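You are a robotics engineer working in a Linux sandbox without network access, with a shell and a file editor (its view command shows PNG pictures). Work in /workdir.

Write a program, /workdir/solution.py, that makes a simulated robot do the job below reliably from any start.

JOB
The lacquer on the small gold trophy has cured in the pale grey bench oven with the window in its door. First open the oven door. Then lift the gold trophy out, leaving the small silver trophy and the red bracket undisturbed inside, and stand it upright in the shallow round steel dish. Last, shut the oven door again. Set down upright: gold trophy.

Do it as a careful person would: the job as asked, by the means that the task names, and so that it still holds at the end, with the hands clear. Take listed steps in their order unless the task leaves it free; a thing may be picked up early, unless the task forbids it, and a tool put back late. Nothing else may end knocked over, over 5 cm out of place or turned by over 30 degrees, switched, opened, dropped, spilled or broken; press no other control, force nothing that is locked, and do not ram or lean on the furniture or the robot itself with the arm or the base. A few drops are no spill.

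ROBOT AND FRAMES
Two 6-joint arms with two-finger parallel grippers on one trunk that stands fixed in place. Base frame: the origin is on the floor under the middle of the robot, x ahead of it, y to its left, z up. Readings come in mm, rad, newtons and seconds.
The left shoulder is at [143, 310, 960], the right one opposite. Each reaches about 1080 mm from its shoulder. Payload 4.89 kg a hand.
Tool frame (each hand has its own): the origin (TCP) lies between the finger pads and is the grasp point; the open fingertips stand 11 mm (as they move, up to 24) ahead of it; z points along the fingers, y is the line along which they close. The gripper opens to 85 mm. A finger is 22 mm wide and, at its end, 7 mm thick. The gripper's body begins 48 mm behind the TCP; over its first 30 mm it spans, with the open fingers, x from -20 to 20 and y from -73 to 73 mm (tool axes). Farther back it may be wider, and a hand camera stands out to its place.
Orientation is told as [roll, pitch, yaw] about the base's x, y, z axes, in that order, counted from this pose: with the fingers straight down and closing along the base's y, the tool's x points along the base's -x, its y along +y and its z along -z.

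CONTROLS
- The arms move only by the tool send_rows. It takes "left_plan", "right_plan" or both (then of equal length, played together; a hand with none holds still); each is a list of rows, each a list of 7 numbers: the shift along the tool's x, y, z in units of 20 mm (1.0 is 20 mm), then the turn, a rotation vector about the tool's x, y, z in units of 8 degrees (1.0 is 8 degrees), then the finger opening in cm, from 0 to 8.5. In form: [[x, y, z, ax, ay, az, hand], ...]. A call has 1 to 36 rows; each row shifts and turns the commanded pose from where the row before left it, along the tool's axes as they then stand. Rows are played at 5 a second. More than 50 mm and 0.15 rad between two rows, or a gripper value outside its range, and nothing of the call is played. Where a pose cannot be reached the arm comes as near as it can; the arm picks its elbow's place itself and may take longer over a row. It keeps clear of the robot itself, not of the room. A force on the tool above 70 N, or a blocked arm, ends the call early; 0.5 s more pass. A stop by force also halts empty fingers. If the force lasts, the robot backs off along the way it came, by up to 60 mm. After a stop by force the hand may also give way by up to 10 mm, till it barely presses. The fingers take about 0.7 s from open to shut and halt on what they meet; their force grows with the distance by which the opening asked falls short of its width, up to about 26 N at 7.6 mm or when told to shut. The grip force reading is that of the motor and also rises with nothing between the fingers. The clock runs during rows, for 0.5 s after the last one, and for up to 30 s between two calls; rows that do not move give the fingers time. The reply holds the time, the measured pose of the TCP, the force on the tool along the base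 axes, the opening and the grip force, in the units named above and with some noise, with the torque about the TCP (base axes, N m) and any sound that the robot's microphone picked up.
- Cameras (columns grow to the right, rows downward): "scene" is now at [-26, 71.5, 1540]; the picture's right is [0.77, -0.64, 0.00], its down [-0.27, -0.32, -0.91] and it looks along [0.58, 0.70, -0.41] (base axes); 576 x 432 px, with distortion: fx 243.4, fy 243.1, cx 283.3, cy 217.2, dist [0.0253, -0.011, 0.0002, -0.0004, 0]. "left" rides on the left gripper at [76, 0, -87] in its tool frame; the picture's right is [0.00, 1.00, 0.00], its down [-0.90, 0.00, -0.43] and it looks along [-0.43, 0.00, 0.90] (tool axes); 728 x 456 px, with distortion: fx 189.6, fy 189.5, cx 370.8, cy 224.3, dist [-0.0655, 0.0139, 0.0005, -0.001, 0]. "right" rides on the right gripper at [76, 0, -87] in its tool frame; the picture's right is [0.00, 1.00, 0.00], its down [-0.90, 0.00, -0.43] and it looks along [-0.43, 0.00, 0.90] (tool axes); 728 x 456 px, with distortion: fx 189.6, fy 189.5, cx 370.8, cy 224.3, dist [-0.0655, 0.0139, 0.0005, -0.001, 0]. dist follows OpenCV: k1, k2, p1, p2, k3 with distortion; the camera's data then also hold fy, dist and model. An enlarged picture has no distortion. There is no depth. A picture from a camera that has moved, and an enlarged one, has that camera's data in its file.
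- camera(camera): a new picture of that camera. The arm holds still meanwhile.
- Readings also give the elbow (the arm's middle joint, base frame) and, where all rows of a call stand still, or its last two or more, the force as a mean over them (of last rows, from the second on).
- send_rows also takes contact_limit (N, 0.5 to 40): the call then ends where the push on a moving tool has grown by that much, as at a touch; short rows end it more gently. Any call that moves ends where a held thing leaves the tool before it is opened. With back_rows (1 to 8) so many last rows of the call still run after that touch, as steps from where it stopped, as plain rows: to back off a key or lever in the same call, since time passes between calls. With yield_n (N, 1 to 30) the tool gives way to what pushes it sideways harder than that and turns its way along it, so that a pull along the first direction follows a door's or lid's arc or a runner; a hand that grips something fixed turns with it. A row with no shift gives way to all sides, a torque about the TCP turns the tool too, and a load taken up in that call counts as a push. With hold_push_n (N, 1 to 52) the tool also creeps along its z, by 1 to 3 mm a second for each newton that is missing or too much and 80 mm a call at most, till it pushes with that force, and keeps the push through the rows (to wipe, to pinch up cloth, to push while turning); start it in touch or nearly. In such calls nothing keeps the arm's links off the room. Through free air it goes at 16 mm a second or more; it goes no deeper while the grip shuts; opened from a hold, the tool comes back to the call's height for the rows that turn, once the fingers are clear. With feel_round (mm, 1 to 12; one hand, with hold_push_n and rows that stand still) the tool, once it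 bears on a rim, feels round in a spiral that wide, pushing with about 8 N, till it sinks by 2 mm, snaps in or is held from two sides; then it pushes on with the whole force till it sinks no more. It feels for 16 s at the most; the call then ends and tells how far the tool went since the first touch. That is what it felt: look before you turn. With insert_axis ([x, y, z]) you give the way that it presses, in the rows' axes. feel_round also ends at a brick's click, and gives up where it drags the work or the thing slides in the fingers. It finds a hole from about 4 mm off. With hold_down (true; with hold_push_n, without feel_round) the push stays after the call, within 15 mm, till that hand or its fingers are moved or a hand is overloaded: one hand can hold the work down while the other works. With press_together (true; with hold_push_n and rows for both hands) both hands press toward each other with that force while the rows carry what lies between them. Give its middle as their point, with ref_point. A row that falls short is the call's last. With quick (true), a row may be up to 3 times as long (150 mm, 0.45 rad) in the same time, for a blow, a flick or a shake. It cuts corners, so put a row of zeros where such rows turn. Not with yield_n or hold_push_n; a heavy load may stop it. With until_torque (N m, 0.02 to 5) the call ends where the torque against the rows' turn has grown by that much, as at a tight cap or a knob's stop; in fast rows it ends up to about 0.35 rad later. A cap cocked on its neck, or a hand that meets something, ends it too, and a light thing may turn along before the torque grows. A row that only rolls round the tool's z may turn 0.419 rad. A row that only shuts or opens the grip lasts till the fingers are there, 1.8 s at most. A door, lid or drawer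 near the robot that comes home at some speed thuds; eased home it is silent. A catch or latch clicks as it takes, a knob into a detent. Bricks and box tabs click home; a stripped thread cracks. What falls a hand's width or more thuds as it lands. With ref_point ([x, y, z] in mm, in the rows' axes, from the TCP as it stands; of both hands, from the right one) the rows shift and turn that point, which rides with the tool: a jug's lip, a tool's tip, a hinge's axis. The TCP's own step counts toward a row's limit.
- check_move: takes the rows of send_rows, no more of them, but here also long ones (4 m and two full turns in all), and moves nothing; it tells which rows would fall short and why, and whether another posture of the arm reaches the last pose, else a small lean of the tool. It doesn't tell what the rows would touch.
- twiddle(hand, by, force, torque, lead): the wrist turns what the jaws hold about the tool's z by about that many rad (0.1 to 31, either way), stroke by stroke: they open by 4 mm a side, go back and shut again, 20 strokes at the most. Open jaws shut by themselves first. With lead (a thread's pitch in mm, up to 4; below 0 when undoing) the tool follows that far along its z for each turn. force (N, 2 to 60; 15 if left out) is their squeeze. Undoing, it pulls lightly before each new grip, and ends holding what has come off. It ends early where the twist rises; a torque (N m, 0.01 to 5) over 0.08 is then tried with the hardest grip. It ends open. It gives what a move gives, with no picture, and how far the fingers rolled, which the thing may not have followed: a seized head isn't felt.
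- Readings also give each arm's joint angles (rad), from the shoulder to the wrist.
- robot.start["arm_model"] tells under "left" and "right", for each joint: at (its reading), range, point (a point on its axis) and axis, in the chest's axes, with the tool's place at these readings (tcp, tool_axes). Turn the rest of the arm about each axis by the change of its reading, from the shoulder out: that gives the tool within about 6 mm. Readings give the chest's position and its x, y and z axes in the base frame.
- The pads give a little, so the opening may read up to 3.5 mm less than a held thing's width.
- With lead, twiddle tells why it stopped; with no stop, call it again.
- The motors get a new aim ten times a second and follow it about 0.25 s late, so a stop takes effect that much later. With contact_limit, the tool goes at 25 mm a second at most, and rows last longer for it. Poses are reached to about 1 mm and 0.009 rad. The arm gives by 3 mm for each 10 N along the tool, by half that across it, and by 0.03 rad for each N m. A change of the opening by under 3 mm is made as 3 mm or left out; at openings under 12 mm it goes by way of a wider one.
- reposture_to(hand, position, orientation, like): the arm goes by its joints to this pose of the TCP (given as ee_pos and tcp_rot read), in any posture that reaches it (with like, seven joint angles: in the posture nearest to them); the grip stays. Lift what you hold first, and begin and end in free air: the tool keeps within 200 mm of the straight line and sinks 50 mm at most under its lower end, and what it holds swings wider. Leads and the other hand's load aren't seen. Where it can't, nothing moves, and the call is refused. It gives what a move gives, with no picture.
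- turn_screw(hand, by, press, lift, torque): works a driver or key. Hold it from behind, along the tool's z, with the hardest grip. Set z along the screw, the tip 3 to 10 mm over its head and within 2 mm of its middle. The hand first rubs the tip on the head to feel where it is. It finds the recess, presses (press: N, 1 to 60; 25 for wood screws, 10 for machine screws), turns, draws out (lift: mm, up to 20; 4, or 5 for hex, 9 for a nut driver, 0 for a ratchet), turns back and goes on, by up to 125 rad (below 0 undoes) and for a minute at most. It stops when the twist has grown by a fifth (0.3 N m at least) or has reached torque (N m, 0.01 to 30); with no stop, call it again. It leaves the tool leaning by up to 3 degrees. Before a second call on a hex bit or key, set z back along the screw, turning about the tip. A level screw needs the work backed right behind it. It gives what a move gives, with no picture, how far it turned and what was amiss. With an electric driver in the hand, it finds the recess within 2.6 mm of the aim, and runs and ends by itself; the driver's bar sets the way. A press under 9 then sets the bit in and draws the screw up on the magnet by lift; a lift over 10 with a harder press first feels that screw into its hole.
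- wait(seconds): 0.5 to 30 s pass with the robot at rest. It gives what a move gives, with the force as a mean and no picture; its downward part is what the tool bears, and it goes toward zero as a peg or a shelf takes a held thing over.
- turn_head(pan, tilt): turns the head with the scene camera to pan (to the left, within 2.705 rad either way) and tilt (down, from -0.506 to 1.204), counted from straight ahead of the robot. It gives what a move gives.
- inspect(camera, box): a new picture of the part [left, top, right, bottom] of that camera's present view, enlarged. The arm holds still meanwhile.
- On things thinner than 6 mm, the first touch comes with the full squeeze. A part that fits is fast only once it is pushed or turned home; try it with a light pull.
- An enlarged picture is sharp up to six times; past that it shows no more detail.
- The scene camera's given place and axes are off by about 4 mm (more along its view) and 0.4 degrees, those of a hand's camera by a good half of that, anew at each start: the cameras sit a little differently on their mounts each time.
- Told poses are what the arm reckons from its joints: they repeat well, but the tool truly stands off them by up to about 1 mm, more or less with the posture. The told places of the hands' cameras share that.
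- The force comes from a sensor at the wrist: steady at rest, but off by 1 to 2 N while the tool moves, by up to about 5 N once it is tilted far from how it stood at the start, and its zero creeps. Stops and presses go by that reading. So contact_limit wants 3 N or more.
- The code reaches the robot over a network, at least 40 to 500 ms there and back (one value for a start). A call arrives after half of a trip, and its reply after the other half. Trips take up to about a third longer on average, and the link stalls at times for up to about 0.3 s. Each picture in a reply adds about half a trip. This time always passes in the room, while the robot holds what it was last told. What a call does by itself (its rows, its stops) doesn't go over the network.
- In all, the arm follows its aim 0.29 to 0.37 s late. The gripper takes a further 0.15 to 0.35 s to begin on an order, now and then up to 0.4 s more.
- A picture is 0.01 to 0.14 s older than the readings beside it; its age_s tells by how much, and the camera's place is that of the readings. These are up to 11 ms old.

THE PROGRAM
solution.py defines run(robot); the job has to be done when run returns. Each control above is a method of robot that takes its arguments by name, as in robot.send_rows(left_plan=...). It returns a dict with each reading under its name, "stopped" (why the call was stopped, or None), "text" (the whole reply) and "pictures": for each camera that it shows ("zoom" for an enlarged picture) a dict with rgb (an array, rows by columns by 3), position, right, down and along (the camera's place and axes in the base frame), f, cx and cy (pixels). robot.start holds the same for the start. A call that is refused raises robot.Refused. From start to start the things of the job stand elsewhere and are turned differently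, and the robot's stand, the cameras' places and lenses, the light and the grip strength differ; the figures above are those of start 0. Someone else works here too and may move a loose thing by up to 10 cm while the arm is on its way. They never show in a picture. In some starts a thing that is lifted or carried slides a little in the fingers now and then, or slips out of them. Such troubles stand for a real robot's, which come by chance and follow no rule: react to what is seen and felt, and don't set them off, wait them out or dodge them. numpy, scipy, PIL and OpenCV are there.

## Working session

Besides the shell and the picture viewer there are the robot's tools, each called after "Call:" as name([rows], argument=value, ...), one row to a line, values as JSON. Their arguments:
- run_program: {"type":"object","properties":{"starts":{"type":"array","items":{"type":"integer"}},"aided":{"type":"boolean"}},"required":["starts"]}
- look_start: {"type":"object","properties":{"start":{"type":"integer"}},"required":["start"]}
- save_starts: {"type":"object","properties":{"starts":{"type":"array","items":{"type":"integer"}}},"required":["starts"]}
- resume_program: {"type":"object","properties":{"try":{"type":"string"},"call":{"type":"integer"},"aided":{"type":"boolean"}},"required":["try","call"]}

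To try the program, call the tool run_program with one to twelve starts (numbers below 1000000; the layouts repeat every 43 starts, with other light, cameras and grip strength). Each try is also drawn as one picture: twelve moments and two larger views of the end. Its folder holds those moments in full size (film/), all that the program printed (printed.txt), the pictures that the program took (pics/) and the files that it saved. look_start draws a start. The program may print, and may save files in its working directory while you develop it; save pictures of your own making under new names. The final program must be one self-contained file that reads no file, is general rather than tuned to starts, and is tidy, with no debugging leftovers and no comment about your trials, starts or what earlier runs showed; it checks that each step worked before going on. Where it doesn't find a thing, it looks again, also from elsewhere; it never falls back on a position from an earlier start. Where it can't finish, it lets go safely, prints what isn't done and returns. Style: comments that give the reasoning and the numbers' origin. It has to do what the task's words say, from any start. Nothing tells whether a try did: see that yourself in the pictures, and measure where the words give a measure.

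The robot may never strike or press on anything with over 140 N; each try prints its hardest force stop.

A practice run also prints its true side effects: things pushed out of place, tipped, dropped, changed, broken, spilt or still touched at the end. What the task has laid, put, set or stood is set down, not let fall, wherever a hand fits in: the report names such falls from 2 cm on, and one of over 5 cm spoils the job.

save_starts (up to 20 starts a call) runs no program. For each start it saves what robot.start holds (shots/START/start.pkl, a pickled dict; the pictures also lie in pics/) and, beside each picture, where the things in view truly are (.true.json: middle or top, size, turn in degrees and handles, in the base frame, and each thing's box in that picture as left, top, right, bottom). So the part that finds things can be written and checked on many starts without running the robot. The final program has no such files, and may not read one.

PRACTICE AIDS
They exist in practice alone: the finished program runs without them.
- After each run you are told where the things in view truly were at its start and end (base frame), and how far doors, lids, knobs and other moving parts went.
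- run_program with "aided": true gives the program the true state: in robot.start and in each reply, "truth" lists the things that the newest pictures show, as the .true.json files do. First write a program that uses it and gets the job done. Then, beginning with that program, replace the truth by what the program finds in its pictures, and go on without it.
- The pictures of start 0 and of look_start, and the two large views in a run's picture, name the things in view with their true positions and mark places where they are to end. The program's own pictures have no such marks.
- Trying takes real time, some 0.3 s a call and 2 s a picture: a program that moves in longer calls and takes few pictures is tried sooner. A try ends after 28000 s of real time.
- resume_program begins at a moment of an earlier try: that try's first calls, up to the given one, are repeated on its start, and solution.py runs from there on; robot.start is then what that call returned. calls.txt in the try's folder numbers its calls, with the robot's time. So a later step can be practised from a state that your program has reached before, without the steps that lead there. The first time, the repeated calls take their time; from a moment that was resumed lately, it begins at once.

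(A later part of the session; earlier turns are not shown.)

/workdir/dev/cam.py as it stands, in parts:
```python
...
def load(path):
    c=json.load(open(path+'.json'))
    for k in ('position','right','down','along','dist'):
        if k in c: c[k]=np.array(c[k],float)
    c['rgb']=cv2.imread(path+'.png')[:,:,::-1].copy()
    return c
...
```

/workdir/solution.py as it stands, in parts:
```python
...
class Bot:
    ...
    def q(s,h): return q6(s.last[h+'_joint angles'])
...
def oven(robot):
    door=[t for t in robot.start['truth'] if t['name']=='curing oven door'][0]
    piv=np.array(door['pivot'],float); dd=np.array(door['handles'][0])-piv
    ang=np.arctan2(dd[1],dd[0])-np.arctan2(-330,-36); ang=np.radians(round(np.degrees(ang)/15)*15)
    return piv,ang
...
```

View /workdir/dev/v.png

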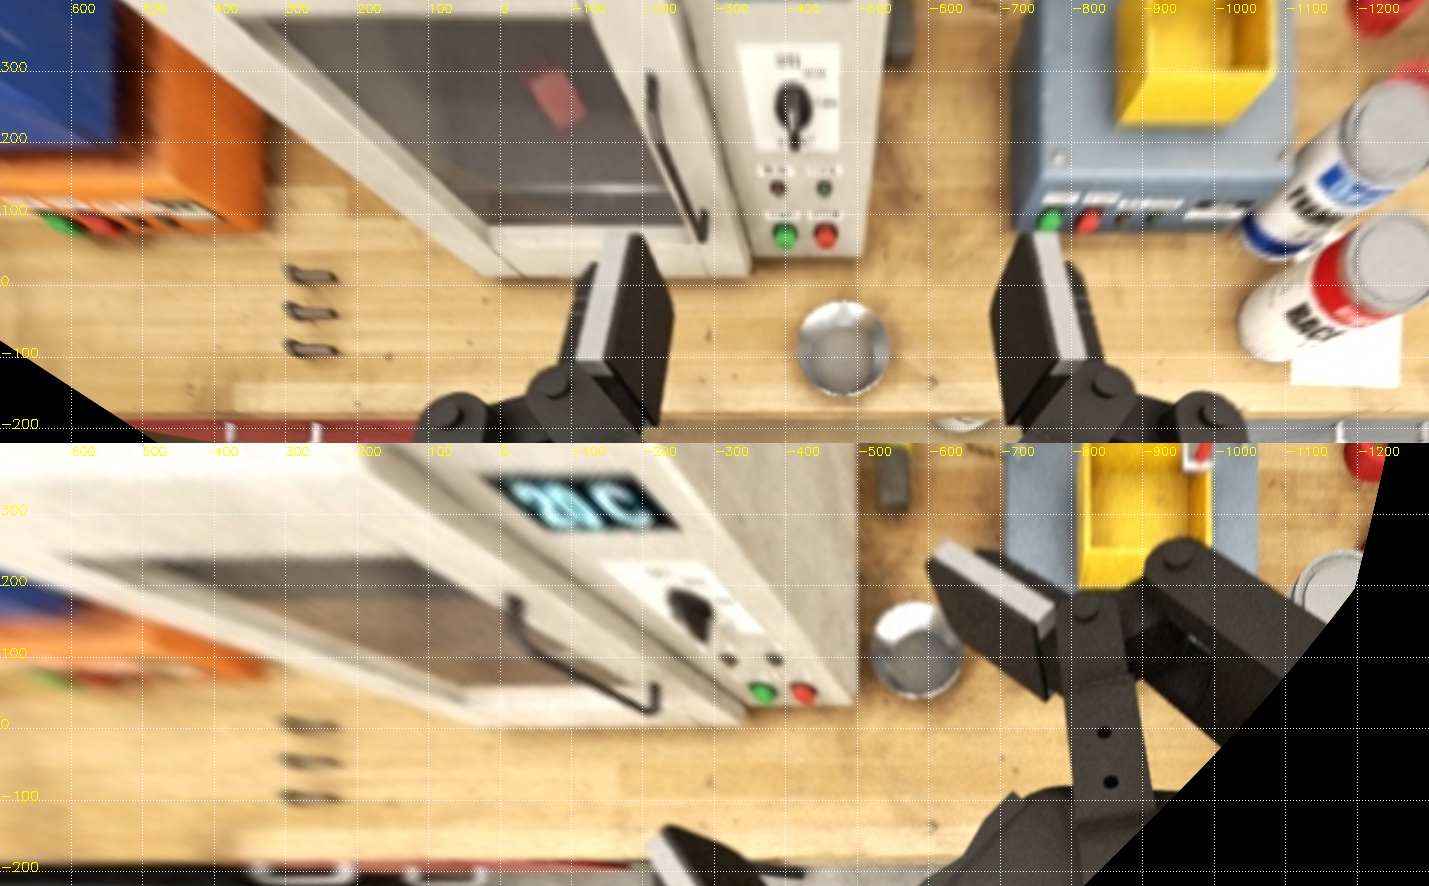

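```bash
mkdir -p /workdir/dev/src; cd /workdir/dev/src; cat > 1_kin.py <<'EOF'
"""Open the bench oven, stand the gold trophy in the steel dish, shut the oven.

The oven is narrow and its back lies near the end of the arms' reach, so no
fixed way of reaching in will do.  The program therefore

  * finds the oven and the loose things by fitting their outlines to pictures,
  * checks every move of the whole arm against a model of the place,
  * searches both arms and all their postures for the grasp with the most room,
  * and looks and feels after each step whether it did what it should.

Units are mm and rad.  The oven's frame has its origin on the bench under the
door's hinge, x into the oven, y to the left and z up.
"""
import warnings
from collections import namedtuple
from dataclasses import dataclass, field, replace

import cv2
import numpy as np
from scipy.optimize import least_squares
from scipy.spatial import cKDTree
from scipy.spatial.transform import Rotation

UP = np.array([0.0, 0.0, 1.0])
RANDOM = np.random.default_rng(0)


class Trouble(Exception):
    """A step could not be done; the text tells why."""


def dot(a, b):
    return (a * b).sum(-1)


def wrap(angle, middle=0.0):
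    return (angle - middle + np.pi) % (2 * np.pi) - np.pi + middle


def turn_z(angle):
    c, s = np.cos(angle), np.sin(angle)
    return np.array([[c, -s, 0.0], [s, c, 0.0], [0.0, 0.0, 1.0]])


def ring(radius, z, count):
    angles = np.arange(count) * 2 * np.pi / count
    return np.c_[radius * np.cos(angles), radius * np.sin(angles), np.full(count, float(z))]


# ---------------------------------------------------------------------------
# Kinematics.  Lengths and ranges are those of robot.start["arm_model"].
# ---------------------------------------------------------------------------

SIDE = {"left": 1, "right": -1}
OTHER = {"left": "right", "right": "left"}
UPPER_ARM, FOREARM, WRIST_1, WRIST_2, WRIST_3 = 425.0, 392.0, 127.0, 100.0, 242.0
WRIST_OFFSET = 134.0  # the wrist passes the first joint's axis at this distance
JOINT_RANGE = np.array([[-2.967, 2.967], [-1.658, 1.955], [0.035, 2.862],
                        [-1.152, 4.765], [-2.967, 2.967], [-3.054, 3.054]])
FULL_REACH = 816.5  # upper arm and forearm with the elbow at its end
TOOL_DOWN = np.diag([-1.0, 1.0, -1.0])  # the tool's axes at orientation [0, 0, 0]

# back: the arm leans backward over its shoulder, which puts its bulky first
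# wrist joint on the other side of the hand.  over: the wrist stands above a
# level hand, not below it.
Posture = namedtuple("Posture", "hand back over")


def arm_base(hand):
    return np.array([60.0, 420.0 * SIDE[hand], 960.0])


def tool_axes(posture, poses):
    """The tool's axes for poses [x, y, z, yaw, pitch, roll].

    The fingers point along yaw and downward by pitch.  At roll 0 the camera is
    on the side of the wrist, which is the middle of the last joint's range.
    """
    yaw, pitch = poses[..., 3], poses[..., 4]
    roll = poses[..., 5:6] + (0.0 if posture.over else np.pi)
    cy, sy, cp, sp = np.cos(yaw), np.sin(yaw), np.cos(pitch), np.sin(pitch)
    ahead = np.stack([cy * cp, sy * cp, -sp], -1)
    top = np.stack([cy * sp, sy * sp, cp], -1)
    right = np.stack([sy, -cy, 0 * sy], -1)
    cr, sr = np.cos(roll), np.sin(roll)
    return np.stack([cr * top + sr * right, cr * right - sr * top, ahead], -1)


def pose_of(posture, position, axes, near):
    """The inverse of tool_axes, with its angles close to those of the pose near."""
    ahead = axes[:, 2]
    yaw = wrap(np.arctan2(ahead[1], ahead[0]), near[3])
    pose = np.array([*position, yaw, -np.arcsin(ahead[2]), 0.0])
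    top, right, _ = tool_axes(posture, pose).T
    pose[5] = wrap(np.arctan2(axes[:, 0] @ right, axes[:, 0] @ top), near[5])
    return pose


def axes_from_orientation(orientation):
    return Rotation.from_euler("xyz", orientation).as_matrix() @ TOOL_DOWN


def orientation_from_axes(axes):
    with warnings.catch_warnings():  # a level tool is in gimbal lock; any solution will do
        warnings.simplefilter("ignore")
        return Rotation.from_matrix(axes @ TOOL_DOWN).as_euler("xyz")


# shoulder, elbow, wrist1, wrist2: joint centres.  out: the axis of the arm's
# parallel joints, from wrist2 toward wrist1.  neck: from wrist2 toward the tool.
Links = namedtuple("Links", "shoulder elbow wrist1 wrist2 out neck")


def forward(hand, joints):
    """The tool's position and axes, and the links, for six joint angles."""
    side, (q0, q1, q2, q3, q4, q5) = SIDE[hand], joints
    ahead, left, _ = turn_z(-side * q0).T
    out, base = side * left, arm_base(hand)
    elbow = base + (WRIST_1 - WRIST_OFFSET) * out + UPPER_ARM * (np.sin(q1) * ahead + np.cos(q1) * UP)
    wrist1 = elbow + FOREARM * (np.sin(q1 + q2) * ahead + np.cos(q1 + q2) * UP)
    neck = np.cos(q1 + q2 - q3) * ahead - np.sin(q1 + q2 - q3) * UP
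    z = -out * np.cos(q4) - np.cross(neck, left) * np.sin(q4)
    x = Rotation.from_rotvec(-side * z * q5).apply(-neck)
    links = Links(base, elbow, wrist1, wrist1 - WRIST_1 * out, out, neck)
    return links.wrist2 + WRIST_2 * neck + WRIST_3 * z, np.c_[x, np.cross(z, x), z], links


def inverse(posture, poses):
    """Joint angles and links for many poses, and their slack in mm.

    The slack is negative where a pose is out of reach, beyond a joint's range
    or so near a singularity that the joints would have to race.
    """
    side, base = SIDE[posture.hand], arm_base(posture.hand)
    x, _, z = np.moveaxis(tool_axes(posture, poses * [1, 1, 1, 1, 1, 0]), -1, 0)
    wrist3 = poses[:, :3] - WRIST_3 * z - base
    radius = np.hypot(wrist3[:, 0], wrist3[:, 1])
    skew = np.arcsin(np.minimum(WRIST_OFFSET / radius, 1))
    heading = wrap(np.arctan2(wrist3[:, 1], wrist3[:, 0]) + side * (np.pi - skew if posture.back else skew))
    ahead = np.c_[np.cos(heading), np.sin(heading), 0 * heading]
    left = np.c_[-ahead[:, 1], ahead[:, 0], 0 * heading]
    out = side * left
    q4 = np.arccos(np.clip(-dot(z, out), -0.9999, 0.9999)) * (1 if posture.over == posture.back else -1)
    neck = np.cross(z, left) / np.sin(q4)[:, None]
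    wrist2 = wrist3 - WRIST_2 * neck
    reach = np.hypot(dot(wrist2, ahead), wrist2[:, 2])
    q2 = np.arccos(np.clip((reach ** 2 - UPPER_ARM ** 2 - FOREARM ** 2) / (2 * UPPER_ARM * FOREARM), -1, 1))
    q1 = (np.arctan2(dot(wrist2, ahead), wrist2[:, 2])
          - np.arctan2(FOREARM * np.sin(q2), UPPER_ARM + FOREARM * np.cos(q2)))
    q3 = wrap(q1 + q2 - np.arctan2(-neck[:, 2], dot(neck, ahead)), JOINT_RANGE[3].mean())
    q5 = np.arctan2(side * dot(np.cross(neck, x), z), -dot(neck, x)) - side * poses[:, 5]
    joints = np.c_[-side * heading, q1, q2, q3, q4, q5]

    # An angle counts as the distance that it makes over 200 mm.  The stretched
    # elbow is covered by the reach, where 1 mm to spare is worth 2 mm of room.
    spare = np.minimum(joints - JOINT_RANGE[:, 0], JOINT_RANGE[:, 1] - joints)
    spare[:, 2] = JOINT_RANGE[2, 1] - q2
    slack = np.c_[2 * (FULL_REACH - reach), radius - WRIST_OFFSET - 10,
                  200 * spare, 200 * (np.abs(np.sin(q4)) - 0.15)]
    elbow = (base + (WRIST_1 - WRIST_OFFSET) * out
             + UPPER_ARM * (np.sin(q1)[:, None] * ahead + np.cos(q1)[:, None] * UP))
    return joints, Links(base, elbow, base + wrist2 + WRIST_1 * out, base + wrist2, out, neck), slack


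EOF
cat > 2_room.py <<'EOF'
# ---------------------------------------------------------------------------
# Shapes.  The robot is a set of balls [x, y, z, radius]; the room is a distance
# field.  The robot's outline was gauged by touch and holds to about 2 mm.
# ---------------------------------------------------------------------------

def balls(centres, radius):
    return np.c_[np.reshape(centres, (-1, 3)), np.full(np.size(centres) // 3, float(radius))]


def finger_tip(opening):
    """How far the fingertips stand ahead of the TCP."""
    return np.interp(opening, [0, 25, 55, 85], [24, 23, 19, 11])


def hand_balls(opening):
    """Gripper, camera and last wrist joint in the tool's frame."""
    half, tip = opening / 2, finger_tip(opening)
    knuckle = np.array([half + 25, tip - 50])
    heel = np.array([np.interp(opening, [0, 25, 85], [57, 62, 62]), np.interp(opening, [0, 85], [-63, -88])])
    quarter = [(7.5, half + 3.5, tip - 3.5, 4.5), (5.5, half + 5.5, tip - 11, 6),
               (4.5, half + 6.8, tip - 21, 7), (4.5, half + 7, tip - 31, 7),
               (6, half + 16, tip - 41, 8), (6, *knuckle, 8)]
    quarter += [(6, *(knuckle + share * (heel - knuckle)), 7) for share in (0.33, 0.67, 1)]
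    middle = [(0, half + 2, tip - 54, 15), (0, half / 2 + 8, tip / 2 - 62, 17.5), (0, 15, -72, 19.5),
              (0, 26, -90, 19.5), (-41, 5, -96, 13), (-41, 5, -111, 13)]
    return np.vstack([
        [np.multiply(ball, (x, y, 1, 1)) for ball in quarter for x in (1, -1) for y in (1, -1)],
        [np.multiply(ball, (1, y, 1, 1)) for ball in middle for y in (1, -1)],
        balls([(x, y, z) for x, z in ((78, -90), (89, -106), (74, -111)) for y in (5, -5)], 10),
        balls([(44, 0, -112), (60, 0, -106)], 13),
        balls(ring(24, -108, 8), 14), balls([(0, 0, z) for z in (-130, -152, -174)], 38.5),
        balls([(0, 0, z) for z in (-200, -228, -256)], 41.5), balls(ring(25, -284, 8), 17)])


HAND_TABLE = np.array([hand_balls(opening) for opening in range(86)])


def arm_balls(links, ahead):
    """Centres and radii of the balls from the shoulder to the second wrist joint."""
    shoulder, elbow, wrist1, wrist2, out, neck = links
    upper = (elbow + (WRIST_OFFSET - WRIST_1) * out - shoulder) / UPPER_ARM
    fore = (wrist1 - elbow) / FOREARM
    across = np.cross(neck, ahead)
    parts = [(shoulder + 0 * out + k * UP, 82) for k in (0, -80)] + [(shoulder - 120 * out, 86)]
    parts += [(shoulder - 135 * out + k * upper, 54) for k in (110, 160, 210, 260, 310)]
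    parts += [(shoulder - 122 * out + k * upper, 86) for k in (50, 372, 408)]
    parts += [(elbow - 16 * out + k * fore, 70) for k in (-15, 30, 78)]
    parts += [(elbow + k * fore, 42) for k in (150, 185, 220, 255)]
    parts += [(wrist1 + 5 * out + k * fore, 60.5) for k in (-63, -28, 7)]
    parts += [(wrist2 + k * out, 40) for k in (30, 60)] + [(wrist2 + k * neck, 41.5) for k in (-14, 16, 46)]
    parts += [(wrist2 - 42 * neck + u * ahead + v * across, 17) for u, v, _ in ring(25, 0, 8)]
    return np.stack([centre for centre, _ in parts], -2), np.array([radius for _, radius in parts], float)


# The trophies meet the fingers as a plain cone, from the block to the rim.
TROPHY_HEIGHT, FOOT_RADIUS, RIM_RADIUS = 104.0, 14.0, 23.3
TROPHY_BALLS = np.vstack([balls(ring(8.5, 5, 4), 5.5), balls(ring(17.5, 98, 8), 6.5),
                          [(0, 0, z, FOOT_RADIUS + 0.09 * z) for z in (20, 38, 58, 80)]])
DISH_RADIUS, DISH_HEIGHT, DISH_FLOOR = 62.0, 27.0, 4.0
SHELF = 96.0
HANDLE = np.array([-35.0, -330.0, 0.0])  # the upright bar, with the door shut
DOOR_STOP = np.radians(110)

# Boxes (low corner, high corner) in the oven's frame.
DOOR_BOXES = [((0, -360, 18), (24, 0, 330))]
HANDLE_BOXES = [((-40, -335, 112), (-30, -325, 252)), ((-40, -335, 112), (0, -325, 126)),
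                ((-40, -335, 238), (0, -325, 252))]
FIXED_BOXES = [
    ((-180, -3000, -900), (600, 3000, 0)),  # bench
    ((27, -30, 0), (380, 0, 330)), ((26, -510, 0), (380, -330, 330)),  # sides
    ((27, -510, 300), (380, 0, 330)), ((30, -510, 0), (380, 0, SHELF)),  # roof; shelf and all below it
    ((345, -3000, 0), (600, 3000, 2000)), ((220, -200, 330), (380, 0, 400)),  # back and wall; flue
    ((-4, -462, 173), (27, -408, 227)), ((8, -480, 42), (27, -390, 78)),  # dial and buttons, with a margin
    # Keep out of the rest of the bench, where other people's things stand.
    ((50, -3000, 0), (600, -705, 90)), ((120, -3000, 0), (600, -770, 330)), ((-180, -3000, 0), (600, -1010, 170)),
    ((-130, 210, 0), (600, 3000, 30)), ((50, 310, 0), (600, 3000, 260))]
TRUNK = (np.array([-80.0, 0.0, 300.0]), np.array([-80.0, 0.0, 1560.0]), 150.0)  # with the head


def corner_distance(*gaps):
    """Signed distance to a shape that is bounded on its own along each of several axes."""
    outside = sum(np.maximum(gap, 0) ** 2 for gap in gaps)
    return np.sqrt(outside) + np.minimum(np.maximum.reduce(gaps), 0)


def box_distance(points, low, high):
    return corner_distance(*(np.maximum(a - p, p - b) for p, a, b in zip(points, low, high)))


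def rod_distance(points, start, end, radius):
    along, offset = end - start, points - start
    share = np.clip(dot(offset, along) / dot(along, along), 0, 1)
    return np.linalg.norm(offset - share[..., None] * along, axis=-1) - radius


def turned(points, origin, angle):
    """Points [x, y, z] as seen from a frame that stands at origin and is turned about z."""
    x, y = points[0] - np.float32(origin[0]), points[1] - np.float32(origin[1])
    c, s = np.float32(np.cos(angle)), np.float32(np.sin(angle))
    return c * x + s * y, c * y - s * x, points[2]


def trophy_distance(points, foot):
    x, y, z = (p - np.float32(f) for p, f in zip(points, foot))
    radius = FOOT_RADIUS + (RIM_RADIUS - FOOT_RADIUS) * np.clip(z / (TROPHY_HEIGHT - 3), 0, 1)
    return corner_distance(np.hypot(x, y) - radius, np.maximum(-z, z - TROPHY_HEIGHT))


@dataclass
class Room:
    """What is known of the place.  The things are given in the oven's frame."""
    origin: np.ndarray  # of the oven's frame, in the base frame
    yaw: float
    door: float = 0.0  # how far it is open; may be one angle for each pose tested
    gold: np.ndarray = None  # the middle of its foot
    silver: np.ndarray = None
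    bracket: np.ndarray = None  # x, y and turn
    dish: np.ndarray = None  # the middle of its floor
    handle_held: bool = False
    parked: dict = field(default_factory=dict)  # joint angles of the arms as they stand

    def to_base(self, points):
        return self.origin + np.asarray(points, float) @ turn_z(self.yaw).T

    def to_oven(self, points):
        return (np.asarray(points, float) - self.origin) @ turn_z(self.yaw)

    def distance(self, points):
        """From points of the base frame, shaped (poses, balls, 3), to the nearest thing."""
        points = np.ascontiguousarray(np.moveaxis(self.to_oven(points), -1, 0), np.float32)
        on_door = turned(points, (0, 0), -np.reshape(self.door, (-1, 1)))
        found = [box_distance(points, *box) for box in FIXED_BOXES]
        found += [box_distance(on_door, *box) for box in DOOR_BOXES + HANDLE_BOXES[self.handle_held:]]
        found += [trophy_distance(points, foot) for foot in (self.gold, self.silver) if foot is not None]
        if self.bracket is not None:
            local = turned(points, self.bracket, self.bracket[2])
            found.append(box_distance(local, (-40, -20, SHELF), (40, 20, SHELF + 45)))
        if self.dish is not None:
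            x, y, z = turned(points, self.dish, 0)
            found.append(corner_distance(np.hypot(x, y) - DISH_RADIUS, z - DISH_HEIGHT))
        return np.minimum.reduce(found)

    def gaps(self, posture, poses, opening, load=None):
        """The room that each part of an arm has at each pose, and the pose's slack.

        load: balls in the tool's frame for what the hand carries.
        """
        _, links, slack = inverse(posture, poses)
        axes = tool_axes(posture, poses)
        hand = HAND_TABLE[np.broadcast_to(np.round(opening).astype(int), len(poses))]
        if load is not None:
            hand = np.concatenate([hand, np.broadcast_to(load, (len(poses), *load.shape[-2:]))], 1)
        on_hand = poses[:, None, :3] + hand[..., :3] @ axes.transpose(0, 2, 1)
        on_arm, arm_radii = arm_balls(links, axes[..., 2])
        centres = np.concatenate([on_hand, on_arm], 1)
        radii = np.r_[hand[0, :, 3], arm_radii]
        to_room = self.distance(centres) - radii

        # The robot guards against meeting itself, so a sample of the balls is
        # enough here to keep the plan from running into that guard.
        rods = [TRUNK]
        if OTHER[posture.hand] in self.parked:
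            tcp, _, other = forward(OTHER[posture.hand], self.parked[OTHER[posture.hand]])
            rods += [(other.shoulder - 125 * other.out, other.elbow - 118 * other.out, 90),
                     (other.elbow, other.wrist1, 70), (other.wrist2, other.wrist2 + WRIST_2 * other.neck, 70),
                     (other.wrist2 + WRIST_2 * other.neck, tcp, 90)]
        some = np.flatnonzero(radii > 38)[::2]
        some = np.r_[some, 0, 3, 32, 35, 50]  # with fingertips, heels and camera
        to_robot = np.minimum.reduce([rod_distance(centres[:, some], *rod) for rod in rods]) - radii[some]
        near_wrist = [32, 35, 44, 47, 50, 53, 64, 66]  # heels, the box under the hand, camera, flange
        own = [(links.elbow, links.wrist1, 62), (links.shoulder - 125 * links.out, links.elbow - 118 * links.out, 70)]
        to_own = np.minimum.reduce([rod_distance(centres[:, near_wrist], a[:, None], b[:, None], radius)
                                    for a, b, radius in own]) - radii[near_wrist]
        return np.c_[to_room, to_robot - 5, to_own, slack]

    def clearance(self, posture, poses, opening, load=None):
        return self.gaps(posture, poses, opening, load).min(1)


EOF
cat > 3_plan.py <<'EOF'
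# ---------------------------------------------------------------------------
# Paths.  A path is an array of poses; gaps is a function as Room.gaps of poses.
# ---------------------------------------------------------------------------

POSE_SCALE = np.array([1, 1, 1, 220, 220, 140.0])  # how far a turn by 1 rad moves the hand's parts
LEAST_ROOM = 1.0  # no path is taken that has less


def lengths(steps):
    return np.linalg.norm(steps * POSE_SCALE, axis=-1)


def straight(start, goal, step):
    return np.linspace(start, goal, int(lengths(goal - start) / step) + 2)


def respace(path, steps):
    """The same path with its poses apart by about steps, given for each old pose."""
    steps = np.broadcast_to(steps, len(path))
    count = np.r_[0, np.cumsum(lengths(np.diff(path, axis=0)) * (1 / steps[1:] + 1 / steps[:-1]) / 2)]
    marks = np.linspace(0, count[-1], int(count[-1]) + 3)
    return np.array([np.interp(marks, count, column) for column in path.T]).T


def explore(gaps, start, goal, floor, rounds):
    """A rough path with at least floor of room, from two random trees, or None."""
    def free_for(lines):
        """How many poses of each line are free, counted from its beginning."""
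        free = gaps(lines.reshape(-1, 6)).min(1).reshape(lines.shape[:2]) >= floor
        return np.cumprod(free, axis=1).sum(1)

    def branch(tree, node):
        return [] if node < 0 else branch(tree, parents[tree][node]) + [nodes[tree][node]]

    nodes, parents, tried = [start[None], goal[None]], [[-1], [-1]], set()
    margin = np.array([250, 250, 200, 0.7, 0.5, 0.5])
    low, high = np.minimum(start, goal) - margin, np.maximum(start, goal) + margin
    for turn in range(rounds):
        tree = turn % 2
        apart, nearest = cKDTree(nodes[1] * POSE_SCALE).query(nodes[0] * POSE_SCALE)
        order = np.argsort(apart * RANDOM.uniform(1, 2, len(apart)))
        pairs = [(a, nearest[a]) for a in order[:200] if (a, nearest[a]) not in tried][:4]
        tried.update(pairs)
        for a, b in pairs:
            line = straight(nodes[0][a], nodes[1][b], 10)
            if free_for(line[None])[0] == len(line):
                return np.array(branch(0, a) + branch(1, b)[::-1])
        # Half of the aims lie anywhere, half near the tree, where a narrow way is found sooner.
        own = nodes[tree]
        aims = np.r_[RANDOM.uniform(low, high, (50, 6)),
                     own[RANDOM.integers(len(own), size=50)] + RANDOM.normal(0, 40, (50, 6)) / POSE_SCALE]
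        roots = cKDTree(own * POSE_SCALE).query(aims * POSE_SCALE)[1]
        steps = aims - own[roots]
        steps *= (RANDOM.uniform(2, 14, len(aims)) / lengths(steps))[:, None]
        lines = own[roots, None] + np.arange(1, 6)[:, None] * steps[:, None]
        reached = free_for(lines)
        grown = np.flatnonzero(reached)
        nodes[tree] = np.r_[own, lines[grown, reached[grown] - 1]]
        parents[tree] += list(roots[grown])
    return None


def relax(gaps, path, rounds):
    """Pull a path taut while all that is near pushes it away (Newton's method).

    The push grows with the fourth power of nearness: in the open the path keeps
    some 40 mm off, and in a narrow place it takes the middle.
    """
    def nearness(gap):
        soft = np.sqrt((gap + 6) ** 2 + 16)
        distance = (gap + 6 + soft) / 2
        cost = 0.08 * (40 / distance) ** 4
        return cost, -4 * cost / soft, 20 * cost / soft ** 2

    def energy(path, spans, shares):
        taut = (lengths(np.diff(path, axis=0)) ** 2 / spans).sum() / 2
        return taut + shares @ nearness(gaps(path[1:-1]))[0].sum(1)

    path = respace(path, 15.0)
    for _ in range(rounds):
        path = respace(path, np.clip(gaps(path).min(1), 7, 30))
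        inner, count = path[1:-1], len(path) - 2
        steps = np.diff(path, axis=0) * POSE_SCALE
        spans = np.linalg.norm(steps, axis=1) + 1e-6
        shares = (spans[1:] + spans[:-1]) / 2
        nudges = np.r_[np.zeros((1, 6)), np.diag(0.5 / POSE_SCALE)]
        probed = gaps((inner + nudges[:, None]).reshape(-1, 6)).reshape(7, count, -1)
        slopes = np.clip((probed[1:] - probed[0]) / 0.5, -8, 8)  # a joint's angle may jump
        _, push, stiffness = (term * shares[:, None] for term in nearness(probed[0]))
        headings = steps / spans[:, None]
        gradient = np.einsum("inm,nm->ni", slopes, push) + headings[:-1] - headings[1:]
        blocks = np.einsum("inm,jnm,nm->nij", slopes, slopes, stiffness)
        along = headings[:-1] + headings[1:]  # poses must not slide along the path, past a narrow place
        blocks += along[:, :, None] * along[:, None] * (1 + 10 * np.einsum("nii->n", blocks))[:, None, None]
        chain = np.diag(1 / spans[1:] + 1 / spans[:-1] + 1e-4) - np.diag(1 / spans[1:-1], 1) - np.diag(1 / spans[1:-1], -1)
        hessian = np.kron(chain, np.eye(6)).reshape(count, 6, count, 6)
        hessian[range(count), :, range(count), :] += blocks
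        shift = -np.linalg.solve(hessian.reshape(6 * count, -1), gradient.ravel()).reshape(count, 6)
        shift = np.pad(shift / POSE_SCALE, ((1, 1), (0, 0))) * min(1, 40 / (np.abs(shift).max() + 1e-9))
        better = min((path + size * shift for size in (1.5, 0.6, 0.2, 0.05)), key=lambda p: energy(p, spans, shares))
        path, moved = better, lengths(better - path).max()
        if moved < 0.1:
            break
    return path


def find_path(gaps, start, goal, tries=3):
    """A smooth path with much room, its poses the closer the less room they have; or None."""
    ends = gaps(np.array([start, goal])).min()
    best, best_room = None, min(LEAST_ROOM, ends - 1)
    for _ in range(tries):
        # Searching among slightly shrunken obstacles widens the narrow ways; relax restores the room.
        rough = explore(gaps, start, goal, min(ends, 14) - 5, rounds=120)
        if rough is None:
            continue
        path = relax(gaps, rough, rounds=30)
        room = gaps(respace(path, 3.0)).min()
        if room > best_room:
            best, best_room = path, room
        if room > min(0.7 * ends, 8):
            break
    return None if best is None else respace(best, np.clip(1.2 * gaps(best).min(1), 5, 30))


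def evolve(merit, low, high, first=600, rounds=14):
    """The best values between low and high for merit, and their merit."""
    low, high = np.array(low, float), np.array(high, float)
    values = RANDOM.uniform(low, high, (first, len(low)))
    merits = merit(values)
    for spread in np.geomspace(0.12, 0.004, rounds):
        best = np.argsort(-merits)[:14]
        values, merits = values[best], merits[best]
        # Differences between good values lead along the narrow valleys.
        a, b, c = values[RANDOM.integers(len(values), size=(3, 140))]
        young = a + RANDOM.normal(0, 0.6, (140, 1)) * (b - c) + RANDOM.normal(0, spread, a.shape) * (high - low)
        young = np.clip(young, low, high)
        values, merits = np.r_[values, young], np.r_[merits, merit(young)]
    return values[merits.argmax()], merits.max()


def comfort(room):
    """What so much room is worth: much at first, little beyond a finger's width."""
    return np.where(room > 0, -30 / (np.abs(room) + 2), -15 + room)


# ---------------------------------------------------------------------------
# Grasps
# ---------------------------------------------------------------------------

POSTURES = [Posture(hand, back, over) for back in (False, True) for hand in SIDE for over in (True, False)]
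GRIP_WIDTH = 40.0  # about where the fingers stand on the trophy

# height: above its foot, where the tool's axis meets the trophy's.  short: how
# far the TCP stays short of that point.  opening: of the fingers on the way in.
Grasp = namedtuple("Grasp", "posture yaw pitch roll height short opening")


def grasp_poses(room, grasp, foot, yaw=None):
    """The poses that hold a trophy standing at foot; the fields of grasp may be arrays."""
    yaw = room.yaw + (grasp.yaw if yaw is None else yaw)
    yaw, pitch, roll, height, short = np.broadcast_arrays(yaw, grasp.pitch, grasp.roll, grasp.height, grasp.short)
    ahead = np.stack([np.cos(yaw) * np.cos(pitch), np.sin(yaw) * np.cos(pitch), -np.sin(pitch)], -1)
    position = room.to_base(foot) + height[..., None] * UP - short[..., None] * ahead
    return np.concatenate([position, np.stack([yaw, pitch, roll], -1)], -1)


def tilt_of(roll):
    """How far a roll tilts the line along which the fingers close."""
    return roll - np.pi * np.round(roll / np.pi)


def insecurity(grasp):
    """What speaks against a grasp, in the units of comfort.

    The pads should cover the cup well, close level, and be above the trophy's
    centre of weight.  They are 22 mm wide and end 21 mm beyond the TCP.
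    """
    tilt = np.abs(tilt_of(grasp.roll))
    upper_pad = grasp.height + RIM_RADIUS * np.sin(tilt)
    return ((np.maximum(grasp.short - 3, 0) / 12) ** 3 + (tilt / 0.14) ** 2
            + (np.maximum(upper_pad - 92, 0) / 16) ** 4 + (np.maximum(78 - grasp.height, 0) / 45) ** 2)


def best_grasp(room, posture, target=None):
    """The best grasp of the gold trophy in a posture, and its merit.

    With a target, the same hold must be able to stand the trophy there.
    """
    emptied = replace(room, gold=None)

    def merit(values):
        grasp = Grasp(posture, *values.T[:6])
        worth = comfort(room.clearance(posture, grasp_poses(room, grasp, room.gold), grasp.opening))
        if target is not None:
            there = grasp_poses(room, grasp, target, yaw=values[:, 6])
            worth += comfort(emptied.clearance(posture, there, np.maximum(grasp.opening, 60)))
        return worth - insecurity(grasp)

    found = []
    for roll in (0, np.pi, -np.pi):  # the camera may be above or below the hand
        values, worth = evolve(merit, [-1.35, -0.45, roll - 0.3, 25, -4, 44, -1.4],
                               [1.35, 0.8, roll + 0.3, 110, 22, 85, 1.4])
        found.append((Grasp(posture, *values[:6]), worth))
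    return max(found, key=lambda pair: pair[1])


EOF
cd /workdir; cat > dev/build.py <<'EOF'
import glob,sys
src=''.join(open(f).read() for f in sorted(glob.glob('/workdir/dev/src/*.py')))
open('/workdir/dev/sol.py','w').write(src)
if len(sys.argv)>1:
    extra=''.join(open('/workdir/dev/'+f).read() for f in sys.argv[1:] if f!='final')
    open('/workdir/solution.py','w').write(src+extra)
EOF
python3 dev/build.py; cat > dev/off.py <<'EOF'
import sys,json,time,os; sys.path.insert(0,'/workdir/dev')
os.environ['OMP_NUM_THREADS']=os.environ['OPENBLAS_NUM_THREADS']='1'
from sol import *
np.set_printoptions(precision=2,suppress=True,linewidth=170)
LL=json.load(open('/workdir/dev/layouts.json'))
def room_of(k,door=109):
    L=LL[str(k)]; b=L['bracket']
    return Room(np.array(L['piv']),np.radians(L['ang']),np.radians(door),np.r_[L['gold'][:2],SHELF],np.r_[L['silver'][:2],SHELF],None if b is None else np.r_[b[:2],np.radians(b[2])],np.r_[L['dish'][:2],DISH_FLOOR])
def nm(p): return p.hand[0].upper()+' B'[p.back]+'uo'[p.over]
def gs(g): return '%s y%3.0f p%3.0f r%4.0f h%3.0f s%2.0f w%2.0f'%(nm(g.posture),*np.degrees(g[1:4]),*g[4:])
EOF
cat > dev/t2.py <<'EOF'
from off import *
for P in POSTURES:
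    x=np.array([[900,0,1300,.1,.2,.3]]); q,l,s=inverse(P,x); p,R,l2=forward(P.hand,q[0])
    print(nm(P),q[0],np.abs(p-x[0,:3]).max().round(3),np.abs(R-tool_axes(P,x)[0]).max().round(3),np.abs(l.wrist1-l2.wrist1).max().round(3),l.neck[0,2].round(2),pose_of(P,p,R,x[0])[3:])
print(HAND_TABLE.shape,HAND_TABLE[54][[0,3,32,35,44,47,50,53,64,66]])
for k in range(33):
    room=room_of(k); t=time.time(); o=[]
    for tg in (room.dish,None):
        g,w=max((best_grasp(room,P,tg) for P in POSTURES if tg is None or not P.back),key=lambda p:p[1])
        o.append('%s c%5.1f m%6.1f'%(gs(g),room.clearance(g.posture,grasp_poses(room,g,room.gold)[None],g.opening)[0],w))
    print('%2d'%k,' | '.join(o),'%.0fs'%(time.time()-t),flush=True)
EOF
cd dev; python3 t2.py
```

```text
L o [ 0.45  1.    0.   -0.8  -2.11 -0.18] 64.575 0.0 64.575 -0.97 [0.1 0.2 0.3]
L u [ 0.45  0.86  0.67  2.87  2.11 -0.18] 0.0 0.0 0.0 0.97 [0.1 0.2 0.3]
R o [ 0.39  0.98  0.   -0.8  -1.86  0.36] 46.466 0.0 46.466 -0.98 [0.1 0.2 0.3]
R u [0.39 0.78 0.83 2.97 1.86 0.36] 0.0 0.0 0.0 0.98 [0.1 0.2 0.3]
LBo [-2.33 -1.01  0.    4.02  0.68 -0.05] 55.973 0.0 55.973 -0.95 [0.1 0.2 0.3]
LBu [-2.33 -1.52  0.72  1.09 -0.68 -0.05] 0.0 0.0 0.0 0.95 [0.1 0.2 0.3]
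RBo [-2.37 -0.99  0.    3.98  0.92  0.46] 38.116 0.0 38.116 -0.97 [0.1 0.2 0.3]
RBu [-2.37 -1.58  0.85  1.1  -0.92  0.46] 0.0 0.0 0.0 0.97 [0.1 0.2 0.3]
(86, 78, 4) [[   7.5    30.5    15.63    4.5 ]
 [  -7.5   -30.5    15.63    4.5 ]
 [   6.     62.    -78.88    7.  ]
 [  -6.    -62.    -78.88    7.  ]
 [ -41.      5.    -96.     13.  ]
 [ -41.     -5.   -111.     13.  ]
 [  89.      5.   -106.     10.  ]
 [  74.     -5.   -111.     10.  ]
 [   0.      0.   -130.     38.5 ]
 [   0.      0.   -174.     38.5 ]]
 0 L u y 17 p 26 r  -0 h 79 s 4 w85 c 20.1 m  -2.0 | L u y 14 p 21 r   0 h 73 s 1 w85 c 20.8 m  -1.3 3s
 1 R u y -5 p 29 r  -0 h 82 s 4 w85 c 19.8 m  -2.0 | R o y-11 p  7 r  -0 h 73 s-4 w85 c 21.1 m  -1.3 3s
 2 L o y 43 p-11 r  -4 h 97 s16 w47 c -4.9 m -22.6 | L o y 42 p -9 r  -1 h 84 s21 w67 c -2.2 m -20.4 3s
 3 R u y 20 p 30 r  -3 h105 s10 w67 c  7.8 m  -4.5 | RBu y 20 p 30 r  -2 h106 s11 w65 c  8.1 m  -4.0 3s
 4 R u y  5 p 22 r   7 h 96 s20 w55 c  1.5 m -13.0 | RBu y 47 p 12 r   0 h106 s10 w62 c  6.6 m  -4.3 3s
 5 R u y 33 p 21 r   0 h 96 s 6 w84 c 17.9 m  -2.6 | RBu y 50 p 30 r   0 h 70 s 6 w85 c 20.8 m  -1.4 3s
 6 L u y 35 p 19 r  -2 h 62 s22 w61 c  4.8 m -54.9 | L u y 36 p 18 r 182 h 57 s18 w53 c  5.0 m  -6.6 3s
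 7 R o y 18 p 12 r   0 h 80 s 4 w85 c 19.8 m  -2.0 | R o y -6 p  6 r   0 h 73 s-4 w85 c 21.0 m  -1.3 3s
 8 R u y 52 p 22 r  -3 h101 s22 w51 c  2.7 m -11.5 | L u y 67 p 17 r  -3 h106 s16 w70 c  5.5 m  -6.3 3s
 9 L u y 35 p 26 r   1 h 73 s10 w77 c 16.1 m  -2.6 | L u y 31 p 16 r   2 h 83 s 6 w84 c 18.3 m  -1.5 3s
10 L u y-13 p 13 r  -1 h102 s15 w44 c-12.2 m -29.0 | RBu y-41 p 10 r  -3 h110 s17 w74 c  3.0 m  -9.6 4s
11 R u y-12 p 27 r  -0 h 83 s 4 w85 c 19.8 m  -2.0 | R u y -5 p 14 r   0 h 73 s-2 w85 c 21.0 m  -1.3 3s
12 R o y 47 p -2 r  -0 h 86 s16 w62 c  7.2 m  -5.4 | RBo y 60 p 15 r 177 h 82 s12 w71 c  9.6 m  -3.1 3s
13 L u y -7 p 20 r   3 h101 s 5 w75 c 12.1 m  -2.9 | L u y -7 p 20 r   3 h100 s 6 w75 c 11.8 m  -2.4 3s
14 R u y -1 p 23 r   1 h 72 s15 w65 c  8.8 m  -4.9 | RBu y -4 p 24 r   1 h 64 s10 w84 c 14.4 m  -2.2 3s
15 R o y 14 p-12 r  -0 h103 s18 w47 c -4.1 m -22.4 | RBu y 23 p 22 r-179 h 61 s 9 w46 c  2.0 m  -7.9 3s
16 R u y 62 p 10 r 179 h 77 s19 w64 c  5.1 m  -7.1 | RBo y 71 p -3 r  -0 h 91 s14 w85 c  9.8 m  -3.3 4s
17 L u y 15 p 27 r   0 h 79 s 3 w85 c 20.1 m  -2.0 | L o y 11 p  2 r   0 h 74 s-4 w85 c 20.9 m  -1.3 3s
18 R u y-56 p 11 r  -0 h100 s17 w59 c  5.9 m  -6.1 | RBu y-61 p 21 r   2 h 69 s15 w59 c  5.5 m  -5.1 3s
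19 R u y-26 p 15 r  -6 h 99 s17 w65 c -7.8 m -25.8 | RBo y -5 p -7 r  -0 h 80 s-4 w69 c 12.4 m  -2.1 4s
20 L u y 14 p 18 r 185 h 63 s22 w66 c-15.9 m -36.4 | RBu y 22 p 18 r-177 h 51 s22 w84 c  5.3 m  -8.5 4s
21 L u y-12 p 16 r  -1 h 78 s22 w56 c-19.8 m -39.3 | LBu y -9 p 16 r 184 h 27 s22 w47 c-14.4 m -34.9 3s
22 R u y -4 p 19 r-178 h 63 s21 w66 c -3.5 m -22.8 | RBu y 12 p 16 r  -1 h 83 s 3 w70 c 12.2 m  -2.1 3s
23 R u y-10 p 25 r-179 h 54 s 9 w63 c 10.5 m  -4.5 | RBu y-12 p 25 r-180 h 56 s 1 w65 c 12.2 m  -2.4 3s
24 L u y  7 p 22 r 173 h 61 s22 w62 c  2.0 m -14.6 | RBu y -7 p 21 r   2 h 66 s 7 w66 c 11.6 m  -2.4 3s
25 L u y  4 p 16 r  -0 h107 s18 w60 c  5.3 m  -7.5 | L u y  4 p 16 r  -0 h106 s16 w75 c  4.5 m  -6.5 3s
26 R u y 45 p 22 r-178 h 60 s21 w66 c-91.4 m-112.3 | RBu y 61 p 18 r 180 h 25 s22 w64 c-54.3 m -74.6 3s
27 R u y 51 p 24 r   0 h 92 s 8 w81 c 16.4 m  -2.2 | RBo y 61 p  6 r   0 h 72 s 4 w85 c 20.4 m  -1.4 3s
28 R u y -6 p 13 r  -0 h110 s11 w59 c  4.2 m  -7.4 | R u y-11 p 13 r  -3 h110 s14 w61 c  4.9 m  -7.3 3s
29 R u y 11 p 23 r-178 h 61 s10 w60 c  6.0 m  -5.3 | RBu y 34 p 18 r   0 h 81 s-1 w76 c 14.5 m  -1.8 3s
30 L u y 15 p 16 r   3 h 99 s10 w61 c  6.7 m  -5.6 | LBu y 14 p 15 r   2 h101 s 7 w75 c  7.1 m  -3.6 3s
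31 R u y 35 p 27 r   0 h 85 s 5 w85 c 19.6 m  -2.0 | RBo y 50 p  3 r   0 h 73 s-4 w85 c 21.0 m  -1.3 3s
32 R u y 43 p 22 r  -7 h104 s 8 w84 c  6.8 m  -5.4 | R u y 42 p 22 r  -7 h105 s 7 w85 c  7.2 m  -4.9 3s
```

```bash
cd /workdir/dev/src; cat >> 3_plan.py <<'EOF'
# ---------------------------------------------------------------------------
# The door
# ---------------------------------------------------------------------------

HANDLE_OPENING = 30.0  # 10 mm on each side of the bar, and a finger still fits between bar and door
HANDLE_MIDDLE = 182.0

# poses: where the hand holds the bar at each of the door's angles.
Swing = namedtuple("Swing", "posture angles poses merit")


def swing_for(room, posture, pitch, angles):
    """The best way for one hand to hold the bar over these angles, as far as it can.

    The round bar turns freely in the pads, so the hand's yaw is free at each
    angle; dynamic programming picks the smooth course with the most room.
    """
    yaws = room.yaw + np.arange(-2.6, 1.3, 0.06)
    poses = np.zeros((len(angles), len(yaws), 6))
    poses[..., :3] = room.to_base([turn_z(-angle) @ HANDLE + HANDLE_MIDDLE * UP for angle in angles])[:, None]
    poses[..., 3], poses[..., 4] = yaws, pitch
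    swinging = replace(room, door=np.repeat(angles, len(yaws)), handle_held=True)
    rooms = swinging.clearance(posture, poses.reshape(-1, 6), HANDLE_OPENING).reshape(poses.shape[:2])
    worth = np.where(rooms > 3, comfort(rooms), -np.inf)
    jump = np.abs(np.subtract.outer(np.arange(len(yaws)), np.arange(len(yaws))))
    toll = np.where(jump <= 2, 0.15 * jump ** 2, np.inf)
    total, links = worth[0], []
    for row in worth[1:]:
        options = total - toll
        if not np.isfinite(options.max(1) + row).any():
            break
        links.append(options.argmax(1))
        total = options.max(1) + row
    if not np.isfinite(total).any():
        return Swing(posture, angles[:0], poses[:0, 0], -np.inf)
    course = [total.argmax()]
    for link in links[::-1]:
        course.insert(0, link[course[0]])
    return Swing(posture, angles[:len(course)], poses[range(len(course)), course], total.max() / len(course))


def swings(room, goal):
    """The ways to swing the door toward the angle goal, the farthest and roomiest first."""
    angles = np.linspace(room.door, goal, int(abs(goal - room.door) / 0.04) + 2)
    found = [swing_for(room, posture, pitch, angles)
             for posture in POSTURES if not posture.back for pitch in (0.0, 0.3, 0.6, 0.9)]
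    # A change of posture takes a little time, so the arm's first one wins a tie.
    return sorted((swing for swing in found if len(swing.angles) > 1),
                  key=lambda swing: -0.3 * len(swing.angles) - swing.merit - 0.3 * swing.posture.over)


EOF
cd /workdir; python3 dev/build.py; cat > dev/t3.py <<'EOF'
from off import *
seen=set()
for k in range(33):
    room=room_of(k,0); key=(tuple(room.origin),room.yaw)
    if key in seen: continue
    seen.add(key)
    for h in SIDE: room.parked[h]=inverse(Posture(h,False,True),np.array([[450,260*SIDE[h],1350,0,.3,0]]))[0][0]
    t=time.time(); S=swings(room,np.radians(109)); o=[]
    for s in S[:3]:
        c=replace(room,door=s.angles,handle_held=True).clearance(s.posture,s.poses,30)
        o.append('%s p%.1f to %3.0f c%4.1f yaw %4.0f..%4.0f'%(nm(s.posture),s.poses[0,4],np.degrees(s.angles[-1]),c.min(),*np.degrees(s.poses[[0,-1],3]-room.yaw)))
    print('%2d'%k,room.origin[:2],' | '.join(o),'%.1fs'%(time.time()-t))
EOF
cd dev; python3 t3.py
```

```text
 0 [419. 716.] L o p0.0 to  64 c 3.4 yaw   -1..  -8 | L o p0.9 to  59 c 4.7 yaw   -1..  -8 | L o p0.6 to  64 c 3.5 yaw   -1..  -5 1.7s
 1 [803. 210.] L u p0.9 to 109 c12.4 yaw   -1..-108 | L u p0.6 to 109 c10.2 yaw   -1..-108 | L u p0.3 to 109 c 9.7 yaw   -1..-108 1.5s
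 2 [753. 260.] L u p0.9 to 109 c12.0 yaw   -1..-108 | L u p0.6 to 109 c 8.1 yaw   -1..-108 | L u p0.3 to 109 c 8.0 yaw   -1..-108 1.5s
 3 [853. 260.] L u p0.9 to 109 c12.4 yaw   -1..-108 | L u p0.6 to 109 c10.2 yaw   -1..-108 | L u p0.3 to 109 c 9.7 yaw   -1..-108 1.5s
 7 [753. 160.] L u p0.9 to 109 c12.4 yaw   -1..-108 | L u p0.6 to 109 c10.2 yaw   -1..-108 | L u p0.3 to 109 c 9.7 yaw   -1..-108 1.6s
 8 [753. 210.] L u p0.9 to 109 c12.4 yaw   -1..-108 | L u p0.6 to 109 c10.1 yaw   -1..-108 | L u p0.3 to 109 c 9.3 yaw   -1..-108 1.6s
11 [853. 160.] L u p0.9 to 109 c12.4 yaw   -1..-108 | L u p0.6 to 109 c10.2 yaw   -1..-108 | L o p0.0 to 109 c 4.1 yaw   -1.. -42 1.7s
12 [703. 210.] L u p0.9 to 109 c10.0 yaw   -1..-108 | L u p0.6 to 109 c 6.2 yaw   -1..-108 | L u p0.3 to 109 c 6.5 yaw   -1..-108 1.6s
13 [853. 460.] L u p0.9 to 109 c12.4 yaw   -1..-108 | L u p0.6 to 109 c10.2 yaw   -1..-108 | L u p0.3 to 109 c 9.7 yaw   -1..-108 1.6s
16 [803. 160.] L u p0.9 to 109 c12.4 yaw   -1..-108 | L u p0.6 to 109 c10.2 yaw   -1..-108 | L u p0.3 to 109 c 9.7 yaw   -1..-108 1.6s
17 [753. 360.] L u p0.9 to 109 c 8.9 yaw   -1..-108 | L u p0.6 to 109 c 6.3 yaw   -1..-108 | L u p0.3 to 109 c 6.3 yaw   -1..-108 1.6s
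18 [803. 110.] L u p0.9 to 109 c12.4 yaw   -1..-108 | L u p0.6 to 109 c10.2 yaw   -1..-108 | L o p0.0 to 109 c 4.1 yaw   -1.. -42 1.6s
26 [1070.   76.] L u p0.9 to  98 c 4.2 yaw   -1.. -46 | L u p0.3 to 102 c 3.1 yaw   -1.. -39 | L u p0.6 to 100 c 3.4 yaw   -1.. -42 1.6s
30 [803. 260.] L u p0.9 to 109 c12.4 yaw   -1..-108 | L u p0.6 to 109 c10.2 yaw   -1..-108 | L u p0.3 to 109 c 9.7 yaw   -1..-108 1.5s
```

```bash
cd /workdir/dev; cat > t4.py <<'EOF'
from off import *
room=room_of(0,0)
for h in SIDE: room.parked[h]=inverse(Posture(h,False,True),np.array([[450,260*SIDE[h],1350,0,.3,0]]))[0][0]
for d0 in (0,60):
  room.door=np.radians(d0)
  for s in swings(room,np.radians(109)):
    g=replace(room,door=s.angles,handle_held=True).gaps(s.posture,s.poses,30)
    print('%s p%.1f to %3.0f c%4.1f yaw %4.0f..%4.0f'%(nm(s.posture),s.poses[0,4],np.degrees(s.angles[-1]),g.min(),*np.degrees(s.poses[[0,-1],3]-room.yaw)),np.argsort(g[-1])[:3],g.shape)
for d in (55,64,75,90,109):
    room.door=np.radians(d)
    for P in POSTURES[:2]:
        g,w=best_grasp(room,P,room.dish); print(d,gs(g),room.clearance(P,grasp_poses(room,g,room.gold)[None],g.opening),w)
EOF
python3 t4.py
```

```text
L o p0.0 to  64 c 3.4 yaw   -1..  -8 [138   0   2] (29, 150)
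L o p0.9 to  59 c 4.7 yaw   -1..  -8 [20  0  4] (27, 150)
L o p0.6 to  64 c 3.5 yaw   -1..  -5 [ 0 20  4] (29, 150)
L u p0.9 to  61 c 3.1 yaw   -1..  -8 [ 23 120 118] (28, 150)
L u p0.6 to  64 c 3.5 yaw   -1..  -5 [ 3 23  7] (29, 150)
L u p0.3 to  64 c 3.1 yaw   -1..   2 [23  7 19] (29, 150)
L o p0.3 to  59 c 3.1 yaw   -1.. -11 [0 4 2] (27, 150)
L u p0.0 to  43 c 5.6 yaw   -1.. -18 [  1   3 145] (20, 150)
R u p0.0 to  43 c 4.1 yaw   -1..  26 [ 21  23 120] (20, 150)
R u p0.3 to  39 c 3.1 yaw   -1..  26 [23  7  3] (18, 150)
R u p0.6 to  34 c 3.4 yaw   -1..  23 [  3   7 120] (16, 150)
L o p0.9 to  64 c 4.9 yaw -108..-111 [133   1   5] (3, 150)
L u p0.3 to  64 c 3.6 yaw    2..   2 [23 19  7] (3, 150)
L o p0.6 to  64 c 3.6 yaw   -5..  -5 [142  20   0] (3, 150)
L u p0.6 to  67 c 4.0 yaw -115..-121 [ 2 86  6] (4, 150)
L o p0.3 to  62 c 3.1 yaw  -11..  -8 [138   0 137] (2, 150)
55 L o y  2 p 29 r 179 h 90 s10 w65 [6.49] -5.716998415585151
55 L u y 46 p 31 r 180 h 99 s13 w44 [-28.6] -47.884776516780704
64 L o y  1 p 29 r 179 h 88 s11 w71 [7.11] -4.6476777274488255
64 L u y 49 p 21 r  -2 h 99 s 9 w58 [-22.39] -38.92708342772145
75 L o y  2 p 27 r 176 h 92 s10 w62 [6.63] -4.701129314050123
75 L u y 45 p 23 r   2 h 96 s 9 w44 [-8.49] -24.835626013334682
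90 L o y 21 p -6 r  -0 h 98 s 7 w85 [18.24] -2.4607485474749176
90 L u y 36 p 25 r  -0 h 72 s 6 w77 [16.23] -2.6054237028361698
109 L o y 12 p  1 r  -0 h 82 s 7 w85 [19.16] -2.2917261722305855
109 L u y 20 p 25 r  -1 h 84 s 6 w84 [18.9] -2.117611804723421
```

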